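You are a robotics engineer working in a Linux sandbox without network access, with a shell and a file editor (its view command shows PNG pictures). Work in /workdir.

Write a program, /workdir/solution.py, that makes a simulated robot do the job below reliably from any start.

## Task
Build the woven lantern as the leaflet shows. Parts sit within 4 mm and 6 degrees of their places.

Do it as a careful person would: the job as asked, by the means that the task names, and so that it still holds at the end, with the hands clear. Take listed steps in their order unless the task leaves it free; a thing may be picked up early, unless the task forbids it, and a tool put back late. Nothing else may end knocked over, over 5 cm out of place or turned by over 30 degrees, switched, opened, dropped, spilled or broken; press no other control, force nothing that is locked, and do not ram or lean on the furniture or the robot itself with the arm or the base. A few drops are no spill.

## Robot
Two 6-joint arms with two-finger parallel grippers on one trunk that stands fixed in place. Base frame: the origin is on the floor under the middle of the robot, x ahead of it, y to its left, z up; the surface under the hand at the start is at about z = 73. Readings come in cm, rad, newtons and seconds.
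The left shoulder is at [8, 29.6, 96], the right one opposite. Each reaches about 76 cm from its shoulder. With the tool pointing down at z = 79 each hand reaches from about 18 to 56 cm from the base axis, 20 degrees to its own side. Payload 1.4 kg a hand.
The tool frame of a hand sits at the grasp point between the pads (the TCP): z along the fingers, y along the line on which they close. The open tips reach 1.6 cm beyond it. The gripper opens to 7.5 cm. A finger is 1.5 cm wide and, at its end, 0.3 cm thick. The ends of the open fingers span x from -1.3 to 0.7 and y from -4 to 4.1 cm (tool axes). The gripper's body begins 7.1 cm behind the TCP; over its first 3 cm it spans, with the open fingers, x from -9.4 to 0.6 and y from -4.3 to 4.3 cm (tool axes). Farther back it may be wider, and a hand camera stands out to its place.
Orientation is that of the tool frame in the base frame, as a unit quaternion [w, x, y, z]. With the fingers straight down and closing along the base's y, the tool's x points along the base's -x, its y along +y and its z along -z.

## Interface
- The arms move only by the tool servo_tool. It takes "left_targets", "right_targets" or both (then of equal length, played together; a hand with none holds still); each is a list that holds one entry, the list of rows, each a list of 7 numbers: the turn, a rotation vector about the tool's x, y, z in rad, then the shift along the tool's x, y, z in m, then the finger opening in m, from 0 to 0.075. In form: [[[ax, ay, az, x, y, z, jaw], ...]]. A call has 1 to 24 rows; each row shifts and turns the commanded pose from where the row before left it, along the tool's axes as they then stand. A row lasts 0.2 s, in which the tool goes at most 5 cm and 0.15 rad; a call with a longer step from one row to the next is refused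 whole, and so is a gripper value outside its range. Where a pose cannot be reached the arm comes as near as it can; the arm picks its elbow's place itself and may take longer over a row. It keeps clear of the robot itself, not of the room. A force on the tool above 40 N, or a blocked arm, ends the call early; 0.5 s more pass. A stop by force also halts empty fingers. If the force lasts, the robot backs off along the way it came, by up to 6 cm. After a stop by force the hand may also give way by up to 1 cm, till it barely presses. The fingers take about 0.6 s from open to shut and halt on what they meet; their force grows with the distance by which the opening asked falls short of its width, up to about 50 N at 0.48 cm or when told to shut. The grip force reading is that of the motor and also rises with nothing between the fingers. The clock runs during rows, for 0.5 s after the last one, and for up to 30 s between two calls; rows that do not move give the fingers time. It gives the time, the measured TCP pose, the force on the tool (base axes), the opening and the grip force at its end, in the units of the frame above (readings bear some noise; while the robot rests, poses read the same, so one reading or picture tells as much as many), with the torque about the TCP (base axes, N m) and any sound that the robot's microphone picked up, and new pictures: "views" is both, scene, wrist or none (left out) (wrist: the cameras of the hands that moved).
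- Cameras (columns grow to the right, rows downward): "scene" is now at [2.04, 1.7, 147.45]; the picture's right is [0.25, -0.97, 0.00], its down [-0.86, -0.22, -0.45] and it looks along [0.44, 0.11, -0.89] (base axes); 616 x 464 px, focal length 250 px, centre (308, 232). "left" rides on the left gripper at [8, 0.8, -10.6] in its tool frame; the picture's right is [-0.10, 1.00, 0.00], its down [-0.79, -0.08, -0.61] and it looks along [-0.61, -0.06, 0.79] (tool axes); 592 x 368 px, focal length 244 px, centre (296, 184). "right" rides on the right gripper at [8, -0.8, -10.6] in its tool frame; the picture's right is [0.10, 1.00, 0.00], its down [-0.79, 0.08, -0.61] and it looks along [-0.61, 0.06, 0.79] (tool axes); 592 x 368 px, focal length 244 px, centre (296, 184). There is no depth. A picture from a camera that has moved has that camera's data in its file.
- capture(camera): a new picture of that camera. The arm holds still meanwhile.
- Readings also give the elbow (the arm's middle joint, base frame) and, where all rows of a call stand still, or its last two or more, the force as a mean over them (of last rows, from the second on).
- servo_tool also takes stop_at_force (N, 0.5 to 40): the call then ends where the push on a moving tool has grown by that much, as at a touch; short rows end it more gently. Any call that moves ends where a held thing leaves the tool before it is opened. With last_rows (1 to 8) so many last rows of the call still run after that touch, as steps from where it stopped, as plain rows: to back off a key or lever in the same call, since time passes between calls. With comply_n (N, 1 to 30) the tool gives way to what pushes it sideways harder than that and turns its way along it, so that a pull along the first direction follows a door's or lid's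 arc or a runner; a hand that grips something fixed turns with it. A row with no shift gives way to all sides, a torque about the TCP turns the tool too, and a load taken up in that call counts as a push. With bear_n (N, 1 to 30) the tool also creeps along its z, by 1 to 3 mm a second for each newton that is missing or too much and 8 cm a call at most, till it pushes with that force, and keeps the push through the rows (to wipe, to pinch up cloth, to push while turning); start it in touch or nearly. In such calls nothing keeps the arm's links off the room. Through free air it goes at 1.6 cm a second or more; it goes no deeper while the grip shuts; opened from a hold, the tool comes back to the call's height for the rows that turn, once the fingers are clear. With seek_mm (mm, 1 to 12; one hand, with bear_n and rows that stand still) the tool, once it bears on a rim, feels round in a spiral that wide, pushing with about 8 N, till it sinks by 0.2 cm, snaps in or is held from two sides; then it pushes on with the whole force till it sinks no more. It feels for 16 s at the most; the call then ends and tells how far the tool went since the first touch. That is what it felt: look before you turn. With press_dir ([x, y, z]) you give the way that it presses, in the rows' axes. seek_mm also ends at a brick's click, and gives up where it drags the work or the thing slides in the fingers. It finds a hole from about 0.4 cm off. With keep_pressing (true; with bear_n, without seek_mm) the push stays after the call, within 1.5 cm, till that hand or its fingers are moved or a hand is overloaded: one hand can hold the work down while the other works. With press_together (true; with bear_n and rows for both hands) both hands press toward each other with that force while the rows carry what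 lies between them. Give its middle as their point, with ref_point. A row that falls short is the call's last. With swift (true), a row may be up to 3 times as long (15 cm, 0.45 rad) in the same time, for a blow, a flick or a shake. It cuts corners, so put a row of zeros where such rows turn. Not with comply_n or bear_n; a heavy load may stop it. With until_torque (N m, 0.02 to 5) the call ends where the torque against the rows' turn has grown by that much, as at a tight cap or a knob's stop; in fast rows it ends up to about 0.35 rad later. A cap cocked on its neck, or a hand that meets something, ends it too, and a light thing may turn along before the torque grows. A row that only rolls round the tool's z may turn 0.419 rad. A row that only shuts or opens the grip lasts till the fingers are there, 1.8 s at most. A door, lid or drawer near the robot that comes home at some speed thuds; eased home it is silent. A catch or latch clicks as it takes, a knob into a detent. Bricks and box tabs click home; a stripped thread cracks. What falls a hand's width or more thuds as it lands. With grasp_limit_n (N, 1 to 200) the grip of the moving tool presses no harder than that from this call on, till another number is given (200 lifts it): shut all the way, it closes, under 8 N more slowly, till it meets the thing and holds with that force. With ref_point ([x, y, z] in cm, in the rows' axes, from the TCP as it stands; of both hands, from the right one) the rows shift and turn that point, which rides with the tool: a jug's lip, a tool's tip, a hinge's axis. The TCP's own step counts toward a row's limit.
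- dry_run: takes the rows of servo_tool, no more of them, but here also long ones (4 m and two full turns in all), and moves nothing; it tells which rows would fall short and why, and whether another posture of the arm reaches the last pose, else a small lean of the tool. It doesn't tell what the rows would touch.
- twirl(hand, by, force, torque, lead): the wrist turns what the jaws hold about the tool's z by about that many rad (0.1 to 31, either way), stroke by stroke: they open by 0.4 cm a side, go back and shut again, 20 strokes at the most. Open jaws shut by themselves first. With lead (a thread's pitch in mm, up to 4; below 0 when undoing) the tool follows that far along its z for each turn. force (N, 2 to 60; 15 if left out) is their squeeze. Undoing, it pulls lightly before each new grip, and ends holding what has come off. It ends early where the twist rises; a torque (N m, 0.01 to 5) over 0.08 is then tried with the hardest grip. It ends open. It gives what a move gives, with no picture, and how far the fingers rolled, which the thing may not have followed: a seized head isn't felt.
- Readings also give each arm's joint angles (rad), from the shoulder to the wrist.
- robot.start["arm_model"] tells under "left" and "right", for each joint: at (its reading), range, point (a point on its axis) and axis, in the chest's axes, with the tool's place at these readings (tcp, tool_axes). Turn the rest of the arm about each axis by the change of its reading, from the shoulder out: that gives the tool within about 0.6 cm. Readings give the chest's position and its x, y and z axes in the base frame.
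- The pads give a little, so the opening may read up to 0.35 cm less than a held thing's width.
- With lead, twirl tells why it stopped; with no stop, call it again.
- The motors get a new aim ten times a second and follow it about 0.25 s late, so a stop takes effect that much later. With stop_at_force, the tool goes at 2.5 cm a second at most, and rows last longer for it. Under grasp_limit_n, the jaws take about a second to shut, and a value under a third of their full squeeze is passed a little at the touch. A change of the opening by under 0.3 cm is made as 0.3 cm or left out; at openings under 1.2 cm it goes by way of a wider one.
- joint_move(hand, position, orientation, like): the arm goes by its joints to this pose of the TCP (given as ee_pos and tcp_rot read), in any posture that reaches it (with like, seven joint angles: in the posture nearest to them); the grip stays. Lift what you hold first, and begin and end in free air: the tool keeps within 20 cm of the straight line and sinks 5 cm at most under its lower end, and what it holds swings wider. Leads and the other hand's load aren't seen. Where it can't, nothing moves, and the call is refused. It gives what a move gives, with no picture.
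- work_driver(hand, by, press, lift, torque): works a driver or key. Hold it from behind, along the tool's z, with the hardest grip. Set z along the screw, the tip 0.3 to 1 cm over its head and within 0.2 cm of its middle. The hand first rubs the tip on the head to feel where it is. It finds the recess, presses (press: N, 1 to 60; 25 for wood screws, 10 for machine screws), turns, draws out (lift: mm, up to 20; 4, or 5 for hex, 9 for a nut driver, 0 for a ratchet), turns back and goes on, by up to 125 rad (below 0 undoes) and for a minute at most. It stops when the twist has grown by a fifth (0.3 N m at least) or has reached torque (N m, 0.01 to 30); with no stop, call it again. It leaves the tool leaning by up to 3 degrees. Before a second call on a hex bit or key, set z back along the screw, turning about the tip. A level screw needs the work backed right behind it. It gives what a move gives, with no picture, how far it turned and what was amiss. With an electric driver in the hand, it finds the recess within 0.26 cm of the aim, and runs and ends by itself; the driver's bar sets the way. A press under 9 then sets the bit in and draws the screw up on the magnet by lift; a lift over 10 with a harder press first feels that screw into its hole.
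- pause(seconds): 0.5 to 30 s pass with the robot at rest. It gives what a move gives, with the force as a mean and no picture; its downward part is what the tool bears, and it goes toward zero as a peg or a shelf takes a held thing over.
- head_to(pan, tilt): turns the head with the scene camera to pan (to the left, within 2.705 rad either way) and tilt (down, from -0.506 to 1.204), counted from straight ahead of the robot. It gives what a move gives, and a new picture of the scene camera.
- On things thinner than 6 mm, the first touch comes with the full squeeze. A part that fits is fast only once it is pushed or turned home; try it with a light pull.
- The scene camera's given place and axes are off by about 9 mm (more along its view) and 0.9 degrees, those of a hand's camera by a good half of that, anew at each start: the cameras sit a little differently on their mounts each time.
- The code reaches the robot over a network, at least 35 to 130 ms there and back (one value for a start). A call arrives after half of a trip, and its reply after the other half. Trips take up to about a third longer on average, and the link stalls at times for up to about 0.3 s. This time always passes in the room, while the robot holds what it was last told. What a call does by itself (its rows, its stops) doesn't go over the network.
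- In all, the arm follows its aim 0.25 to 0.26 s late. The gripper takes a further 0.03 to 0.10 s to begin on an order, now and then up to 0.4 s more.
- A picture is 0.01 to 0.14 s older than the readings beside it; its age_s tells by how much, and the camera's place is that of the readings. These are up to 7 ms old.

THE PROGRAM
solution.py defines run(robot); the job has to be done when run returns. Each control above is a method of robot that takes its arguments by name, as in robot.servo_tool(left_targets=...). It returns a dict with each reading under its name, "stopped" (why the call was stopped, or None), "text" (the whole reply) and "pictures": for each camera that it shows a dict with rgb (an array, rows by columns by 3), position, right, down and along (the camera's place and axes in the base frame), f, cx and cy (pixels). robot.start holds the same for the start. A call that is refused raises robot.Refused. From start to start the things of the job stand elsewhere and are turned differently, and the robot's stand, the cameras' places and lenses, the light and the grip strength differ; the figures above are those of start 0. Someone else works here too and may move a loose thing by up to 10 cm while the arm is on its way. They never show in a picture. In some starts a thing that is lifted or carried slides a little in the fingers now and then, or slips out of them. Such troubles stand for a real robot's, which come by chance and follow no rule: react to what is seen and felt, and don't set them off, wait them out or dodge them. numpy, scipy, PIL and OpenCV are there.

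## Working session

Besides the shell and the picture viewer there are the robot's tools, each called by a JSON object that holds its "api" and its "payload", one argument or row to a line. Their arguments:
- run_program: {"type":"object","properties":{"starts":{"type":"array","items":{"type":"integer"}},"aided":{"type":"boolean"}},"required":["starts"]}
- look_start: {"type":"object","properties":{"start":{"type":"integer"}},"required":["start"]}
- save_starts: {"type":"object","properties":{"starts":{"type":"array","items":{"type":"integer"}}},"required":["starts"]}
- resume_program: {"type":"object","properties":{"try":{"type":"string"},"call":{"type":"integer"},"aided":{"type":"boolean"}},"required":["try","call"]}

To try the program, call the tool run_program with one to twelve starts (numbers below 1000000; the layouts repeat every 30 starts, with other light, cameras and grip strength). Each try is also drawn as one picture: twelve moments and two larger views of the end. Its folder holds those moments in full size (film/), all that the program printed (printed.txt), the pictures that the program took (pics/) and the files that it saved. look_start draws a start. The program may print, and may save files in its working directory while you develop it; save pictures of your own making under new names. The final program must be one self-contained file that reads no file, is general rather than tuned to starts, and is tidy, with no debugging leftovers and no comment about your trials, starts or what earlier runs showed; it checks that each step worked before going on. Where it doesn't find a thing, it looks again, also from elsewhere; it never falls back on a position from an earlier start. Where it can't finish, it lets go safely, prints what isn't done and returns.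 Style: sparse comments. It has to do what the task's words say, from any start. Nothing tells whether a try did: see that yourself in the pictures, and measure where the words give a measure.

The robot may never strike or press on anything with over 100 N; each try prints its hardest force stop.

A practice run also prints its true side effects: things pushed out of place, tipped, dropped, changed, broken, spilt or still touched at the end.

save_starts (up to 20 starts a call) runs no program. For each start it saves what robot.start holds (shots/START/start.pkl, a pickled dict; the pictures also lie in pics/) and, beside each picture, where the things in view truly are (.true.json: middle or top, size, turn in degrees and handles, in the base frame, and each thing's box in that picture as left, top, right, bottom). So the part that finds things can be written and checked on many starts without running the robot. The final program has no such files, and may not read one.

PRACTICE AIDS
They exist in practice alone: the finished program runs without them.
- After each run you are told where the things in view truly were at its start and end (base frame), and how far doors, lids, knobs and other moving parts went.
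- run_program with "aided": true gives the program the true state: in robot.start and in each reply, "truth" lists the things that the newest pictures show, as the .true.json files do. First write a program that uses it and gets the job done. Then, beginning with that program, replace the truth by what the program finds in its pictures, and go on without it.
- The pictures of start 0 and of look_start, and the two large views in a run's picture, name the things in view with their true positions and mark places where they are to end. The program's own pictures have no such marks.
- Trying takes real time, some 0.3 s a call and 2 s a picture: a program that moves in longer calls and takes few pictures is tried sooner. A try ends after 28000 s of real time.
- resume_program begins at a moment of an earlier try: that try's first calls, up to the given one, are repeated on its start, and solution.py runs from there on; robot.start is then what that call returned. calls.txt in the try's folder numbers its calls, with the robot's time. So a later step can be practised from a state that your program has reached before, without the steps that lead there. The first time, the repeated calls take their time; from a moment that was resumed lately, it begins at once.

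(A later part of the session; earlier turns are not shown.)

View /workdir/pics/a.png

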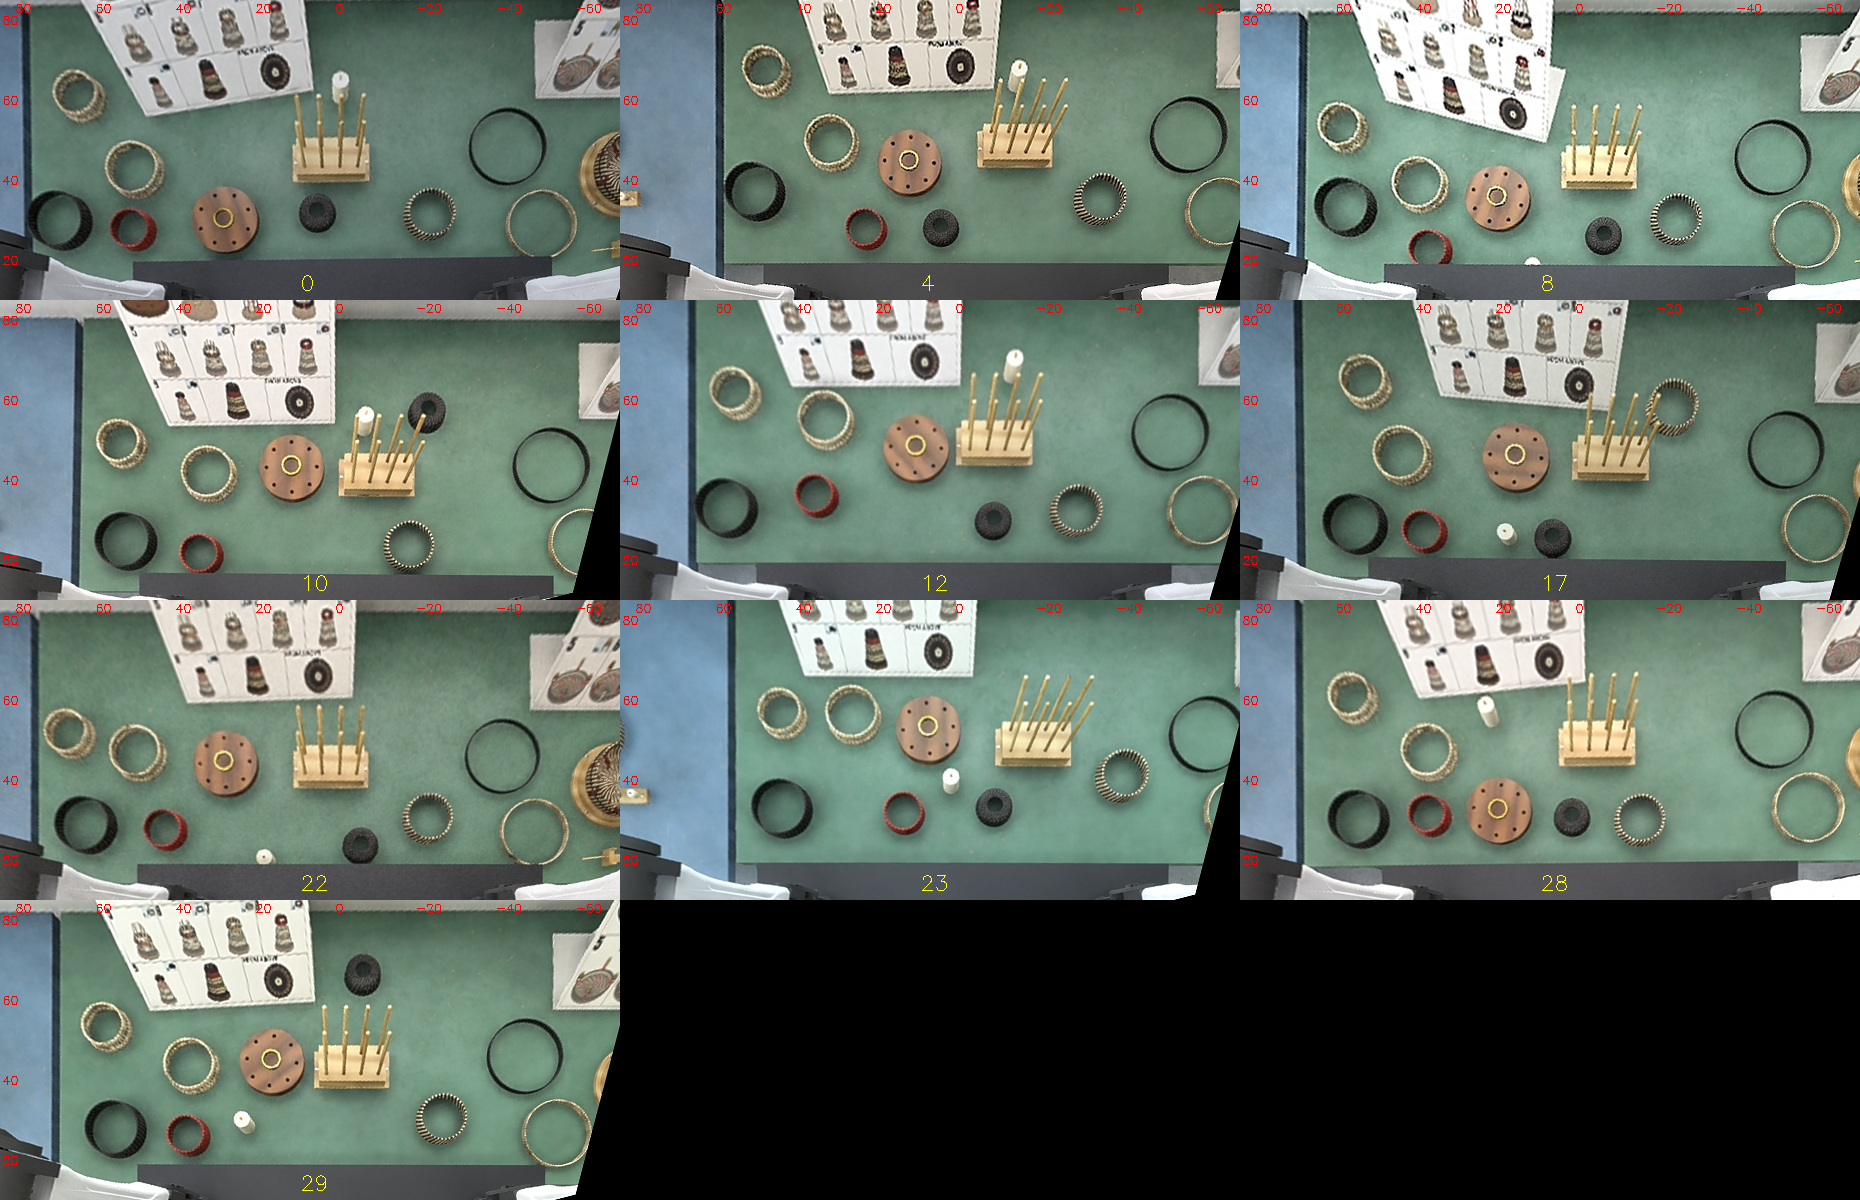

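```bash
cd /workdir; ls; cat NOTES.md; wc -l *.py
```

```text
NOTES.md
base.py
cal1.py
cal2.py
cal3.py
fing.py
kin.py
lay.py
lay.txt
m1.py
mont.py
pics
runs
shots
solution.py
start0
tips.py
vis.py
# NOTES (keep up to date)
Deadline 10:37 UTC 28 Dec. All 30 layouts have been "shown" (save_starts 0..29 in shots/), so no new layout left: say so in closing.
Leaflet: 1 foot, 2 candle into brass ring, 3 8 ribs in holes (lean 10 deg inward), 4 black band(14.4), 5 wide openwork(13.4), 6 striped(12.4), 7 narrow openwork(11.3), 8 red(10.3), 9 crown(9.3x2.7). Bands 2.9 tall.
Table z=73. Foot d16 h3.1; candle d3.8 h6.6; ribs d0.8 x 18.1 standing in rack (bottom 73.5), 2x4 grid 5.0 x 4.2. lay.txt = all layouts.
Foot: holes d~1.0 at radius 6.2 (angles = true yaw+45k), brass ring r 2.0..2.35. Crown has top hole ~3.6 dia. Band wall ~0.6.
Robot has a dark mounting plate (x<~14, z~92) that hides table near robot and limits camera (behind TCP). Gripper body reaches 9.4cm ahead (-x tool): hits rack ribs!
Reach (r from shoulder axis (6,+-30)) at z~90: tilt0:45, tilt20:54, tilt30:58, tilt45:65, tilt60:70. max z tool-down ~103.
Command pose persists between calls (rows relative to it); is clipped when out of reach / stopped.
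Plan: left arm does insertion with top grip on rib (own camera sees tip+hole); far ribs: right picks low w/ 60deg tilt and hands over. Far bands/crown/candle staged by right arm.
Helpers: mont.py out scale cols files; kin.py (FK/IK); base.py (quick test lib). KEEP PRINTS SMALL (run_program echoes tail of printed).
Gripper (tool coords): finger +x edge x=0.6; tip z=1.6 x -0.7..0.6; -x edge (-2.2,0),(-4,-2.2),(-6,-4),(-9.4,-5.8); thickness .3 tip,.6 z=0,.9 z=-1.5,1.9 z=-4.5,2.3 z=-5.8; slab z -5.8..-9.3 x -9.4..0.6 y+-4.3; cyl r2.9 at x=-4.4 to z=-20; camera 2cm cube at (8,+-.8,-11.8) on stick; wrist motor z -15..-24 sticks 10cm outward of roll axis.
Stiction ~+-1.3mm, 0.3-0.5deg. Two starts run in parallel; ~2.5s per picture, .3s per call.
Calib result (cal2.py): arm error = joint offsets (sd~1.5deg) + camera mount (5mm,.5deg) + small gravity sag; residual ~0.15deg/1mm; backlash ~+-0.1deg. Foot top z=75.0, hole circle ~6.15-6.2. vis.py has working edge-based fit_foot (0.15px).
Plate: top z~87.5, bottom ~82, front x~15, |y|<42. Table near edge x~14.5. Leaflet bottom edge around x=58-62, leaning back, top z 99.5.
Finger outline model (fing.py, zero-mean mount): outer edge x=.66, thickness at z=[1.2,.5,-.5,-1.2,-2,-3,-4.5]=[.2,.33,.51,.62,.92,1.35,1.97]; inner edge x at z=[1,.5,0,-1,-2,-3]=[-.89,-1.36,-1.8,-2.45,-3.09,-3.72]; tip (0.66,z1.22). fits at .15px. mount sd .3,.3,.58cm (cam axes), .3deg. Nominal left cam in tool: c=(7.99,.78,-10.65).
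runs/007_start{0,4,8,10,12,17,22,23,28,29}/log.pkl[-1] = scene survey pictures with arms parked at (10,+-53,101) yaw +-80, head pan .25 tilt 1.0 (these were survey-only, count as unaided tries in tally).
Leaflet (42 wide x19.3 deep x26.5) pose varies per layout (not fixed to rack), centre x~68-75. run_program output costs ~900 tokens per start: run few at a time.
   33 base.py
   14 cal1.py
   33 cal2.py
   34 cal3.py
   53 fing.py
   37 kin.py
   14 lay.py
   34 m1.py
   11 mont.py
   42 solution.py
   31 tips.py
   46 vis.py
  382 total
```

```bash
cd /workdir; cat kin.py base.py vis.py
```

```text
import numpy as np,pickle
from scipy.spatial.transform import Rotation as Rot
def rv(v): return Rot.from_rotvec(v).as_matrix()
class Arm:
    def __init__(s,m,chest):
        s.idx=[0,1,3,4,5,6]
        s.at=np.array(m['at'])[s.idx]; s.rng=np.array(m['range'])[s.idx]
        s.pt=np.array(m['point'])[s.idx]+chest; ax=np.array(m['axis'])[s.idx]; s.ax=ax/np.linalg.norm(ax,axis=1)[:,None]
        s.p0=np.array(m['tcp'])+chest; s.R0=Rot.from_matrix(np.array(m['tool_axes']).T).as_matrix()
    def fk(s,q):
        R=np.eye(3);t=np.zeros(3);P=[];A=[]
        for i in range(6):
            P.append(R@s.pt[i]+t);A.append(R@s.ax[i])
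            Ri=rv(s.ax[i]*(q[i]-s.at[i])); t=R@(s.pt[i]-Ri@s.pt[i])+t; R=R@Ri
        return R@s.p0+t,R@s.R0,np.array(P),np.array(A)
    def ik(s,p,R,q=None):
        q=s.at.copy() if q is None else q.copy()
        for _ in range(60):
            pc,Rc,P,A=s.fk(q)
            e=np.r_[p-pc,20*Rot.from_matrix(R@Rc.T).as_rotvec()]
            if np.abs(e).max()<0.01: break
            J=np.r_[np.cross(A,pc-P).T,20*A.T]
            dq=np.linalg.solve(J.T@J+0.5*np.eye(6),J.T@e); dq*=min(1,0.4/np.abs(dq).max())
            q=np.clip(q+dq,s.rng[:,0],s.rng[:,1])
        return q,np.abs(e).max()
DOWN=np.diag([-1.,1,-1])
def Rz(a): return Rot.from_euler('z',a,degrees=True).as_matrix()
def Ry(a): return Rot.from_euler('y',a,degrees=True).as_matrix()
if __name__=='__main__':
    st=pickle.load(open('shots/0/start.pkl','rb'))
    a=Arm(st['arm_model']['left'],np.array(st['chest position']))
    for tilt in [-10,0,10,20,30,45,60,80]:
        out=[]
        for r in range(10,76,5):
            zs=[z for z in np.arange(73,125,1.5) if a.ik(np.array([6+r,30,z]),Ry(-tilt)@DOWN)[1]<0.05]
            out.append(f'{r}:{min(zs):.0f}-{max(zs):.0f}' if zs else f'{r}:-')
        print(tilt,' '.join(out))
import numpy as np, pickle
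from scipy.spatial.transform import Rotation as Rot
def q2R(q): return Rot.from_quat([q[1],q[2],q[3],q[0]]).as_matrix()
DOWN=np.diag([-1.,1,-1])
def Rz(a): return Rot.from_euler('z',a,degrees=True).as_matrix()
def Ry(a): return Rot.from_euler('y',a,degrees=True).as_matrix()
def Rx(a): return Rot.from_euler('x',a,degrees=True).as_matrix()
class B:
    def __init__(s,robot):
        s.robot=robot; s.f=open("out.txt","w"); s.r=robot.start; s.log=[robot.start]
        s.cmd={h:(np.array(robot.start[h+'_ee_pos']),q2R(robot.start[h+'_tcp_rot'])) for h in('left','right')}
        s.jaw={'left':7.5,'right':7.5}
    def go(s,h,p,R=None,jaw=None,views='none',step=4,hold=0,**kw):
        p0,R0=s.cmd[h]; p=np.array(p,float)
        if R is None: R=R0
        if jaw is None: jaw=s.jaw[h]
        s.jaw[h]=jaw
        rv=Rot.from_matrix(R0.T@R).as_rotvec()
        n=int(max(np.linalg.norm(p-p0)/step,np.linalg.norm(rv)/0.13))+1
        rows=[];pc,Rc=p0,R0
        for i in range(1,n+1):
            pn=p0+(p-p0)*i/n; Rn=R0@Rot.from_rotvec(rv*i/n).as_matrix()
            rows.append([*(rv/n),*(Rc.T@(pn-pc)/100),jaw/100]); pc,Rc=pn,Rn
        rows+=[[0]*6+[jaw/100]]*hold
        r=s.robot.servo_tool(**{h+'_targets':[[list(map(float,x)) for x in rows]]},views=views,**kw)
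        s.cmd[h]=(p,R)
        if r['stopped'] or 'out of reach' in r['text']: s.cmd[h]=(np.array(r[h+'_ee_pos']),q2R(r[h+'_tcp_rot']))
        r['cmd']=(h,p,R)
        extra=[l for l in r['text'].split('\n') if not l.startswith(('left_','right_','chest','head','time','left joints','right joints'))]
        print(file=s.f,*[len(s.log),h,p.round(2),'err',(r[h+'_ee_pos']-p).round(2),np.degrees(Rot.from_matrix(q2R(r[h+'_tcp_rot'])@R.T).as_rotvec()).round(2),'F',r[h+'_contact_force'],'gap',r[h+'_finger_gap'],r[h+'_finger_force'],r["stopped"],extra]); s.f.flush()
        s.r=r; s.log.append(r)
        return r
    def save(s): pickle.dump(s.log,open('log.pkl','wb'))
import numpy as np,cv2
from scipy import ndimage as ni
from scipy.spatial.transform import Rotation as Rot
def rot(v): return cv2.Rodrigues(np.asarray(v,float))[0]
def logm(R): return Rot.from_matrix(R).as_rotvec()
class Cam:
    def __init__(s,R,c,p): s.R,s.c,s.p=R,np.asarray(c,float),p; s.f=p['f']; s.o=np.array([p['cx']-.5,p['cy']-.5])
    def px(s,P):
        q=(P-s.c)@s.R; return s.o+s.f*q[...,:2]/np.maximum(q[...,2:],1e-3)
    def moved(s,v,about): 
        D=rot(v[:3]); return Cam(D@s.R,about+D@(s.c-about)+v[3:],s.p)
def cam_of(p): return Cam(Rot.from_matrix(np.stack([p['right'],p['down'],p['along']],1)).as_matrix(),p['position'],p)
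def sample(im,u): return ni.map_coordinates(im,[u[...,1],u[...,0]],order=1,mode='constant',cval=np.nan)
def circle(c,r,n,a0=0):
    a=a0+np.arange(n)*2*np.pi/n; d=np.c_[np.cos(a),np.sin(a),0*a]; return np.asarray(c)+r*d,d
def edges(im,cam,P,D,reach):
    u=cam.px(P); T=np.c_[-D[:,1],D[:,0],0*D[:,0]]; t=cam.px(P+0.01*T)-u; n=np.c_[t[:,1],-t[:,0]]; n/=np.linalg.norm(n,axis=1)[:,None]
    n*=np.sign(np.sum(n*(cam.px(P+0.01*D)-u),1))[:,None]
    s=np.arange(-reach-1,reach+1.01,0.25); v=sample(im,u[:,None]+s[:,None]*n[:,None])
    g=np.nan_to_num(v[:,6:]-v[:,:-6]); k=np.clip(g.argmax(1),2,g.shape[1]-3); i=np.arange(len(P))
    w=np.stack([np.maximum(g[i,np.clip(k+j,0,g.shape[1]-1)]-0.5*g[i,k],0) for j in range(-6,7)],1)
    off=s[k+3]+0.25*(w@np.arange(-6,7))/(w.sum(1)+1e-9)
    return u+off[:,None]*n,n,g[i,k]
def fit_foot(pic,cam,F,yaw,top=75.2,RH=6.2,rh=0.49,dbg=None):
    im=pic['rgb'].astype(np.float32); red=im[...,0]; grn=(im[...,1]-im[...,0])
    C=np.array([F[0],F[1],top]); H,_=circle(C,RH,8,yaw)
    # coarse
    g=np.arange(-60,61)/5; X,Y=np.meshgrid(g,g); u=cam.px(np.stack([C[0]+X,C[1]+Y,top+0*X],-1))
    b=np.nan_to_num(np.clip(-sample(grn,u)/20,-1,1)).astype(np.float32); k=np.where(np.hypot(X,Y)<8,1,np.where(np.hypot(X,Y)<9,-1,0)).astype(np.float32)
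    sc=cv2.filter2D(b,-1,k,borderType=cv2.BORDER_CONSTANT); j=np.unravel_index(sc.argmax(),sc.shape)
    cam=cam.moved(np.r_[0,0,0,-X[j],-Y[j],0],C)
    for it,reach in enumerate([8,5,3,2,2]):
        P,D=circle(C,8,96); near=(D@(cam.c-C))>8; P[near,2]=73
        sets=[(P,D,grn,20,reach,0.6)]
        if it: sets+=[(*circle(h,rh,16),red,30,min(reach,4),0.3) for h in H]
        A=[];r=[];Ps=[];U=[];N=[];W=[]
        for P,D,ch,thr,re,sg in sets:
            e,n,st=edges(ch,cam,P,D,re); ok=st>thr
            Ps.append(P[ok]);U.append(e[ok]);N.append(n[ok]);W.append(np.full(ok.sum(),1/sg))
        Ps,U,N,W=map(np.concatenate,(Ps,U,N,W))
        for _ in range(4):
            res=np.sum((U-cam.px(Ps))*N,1); J=np.stack([np.sum((cam.moved(1e-4*e,C).px(Ps)-cam.px(Ps))*N,1)/1e-4 for e in np.eye(6)],1)
            w=W**2/(1+(res/(0.25*reach))**2)
            I=J.T@(J*w[:,None]); pr=np.diag([1e3]*3+[0.3]*3)*(100 if it==0 else 1)
            cam=cam.moved(np.linalg.solve(I+pr,J.T@(w*res)),C)
    fit_foot.last=(Ps,U,N,W); return cam,I,res,Ps
```

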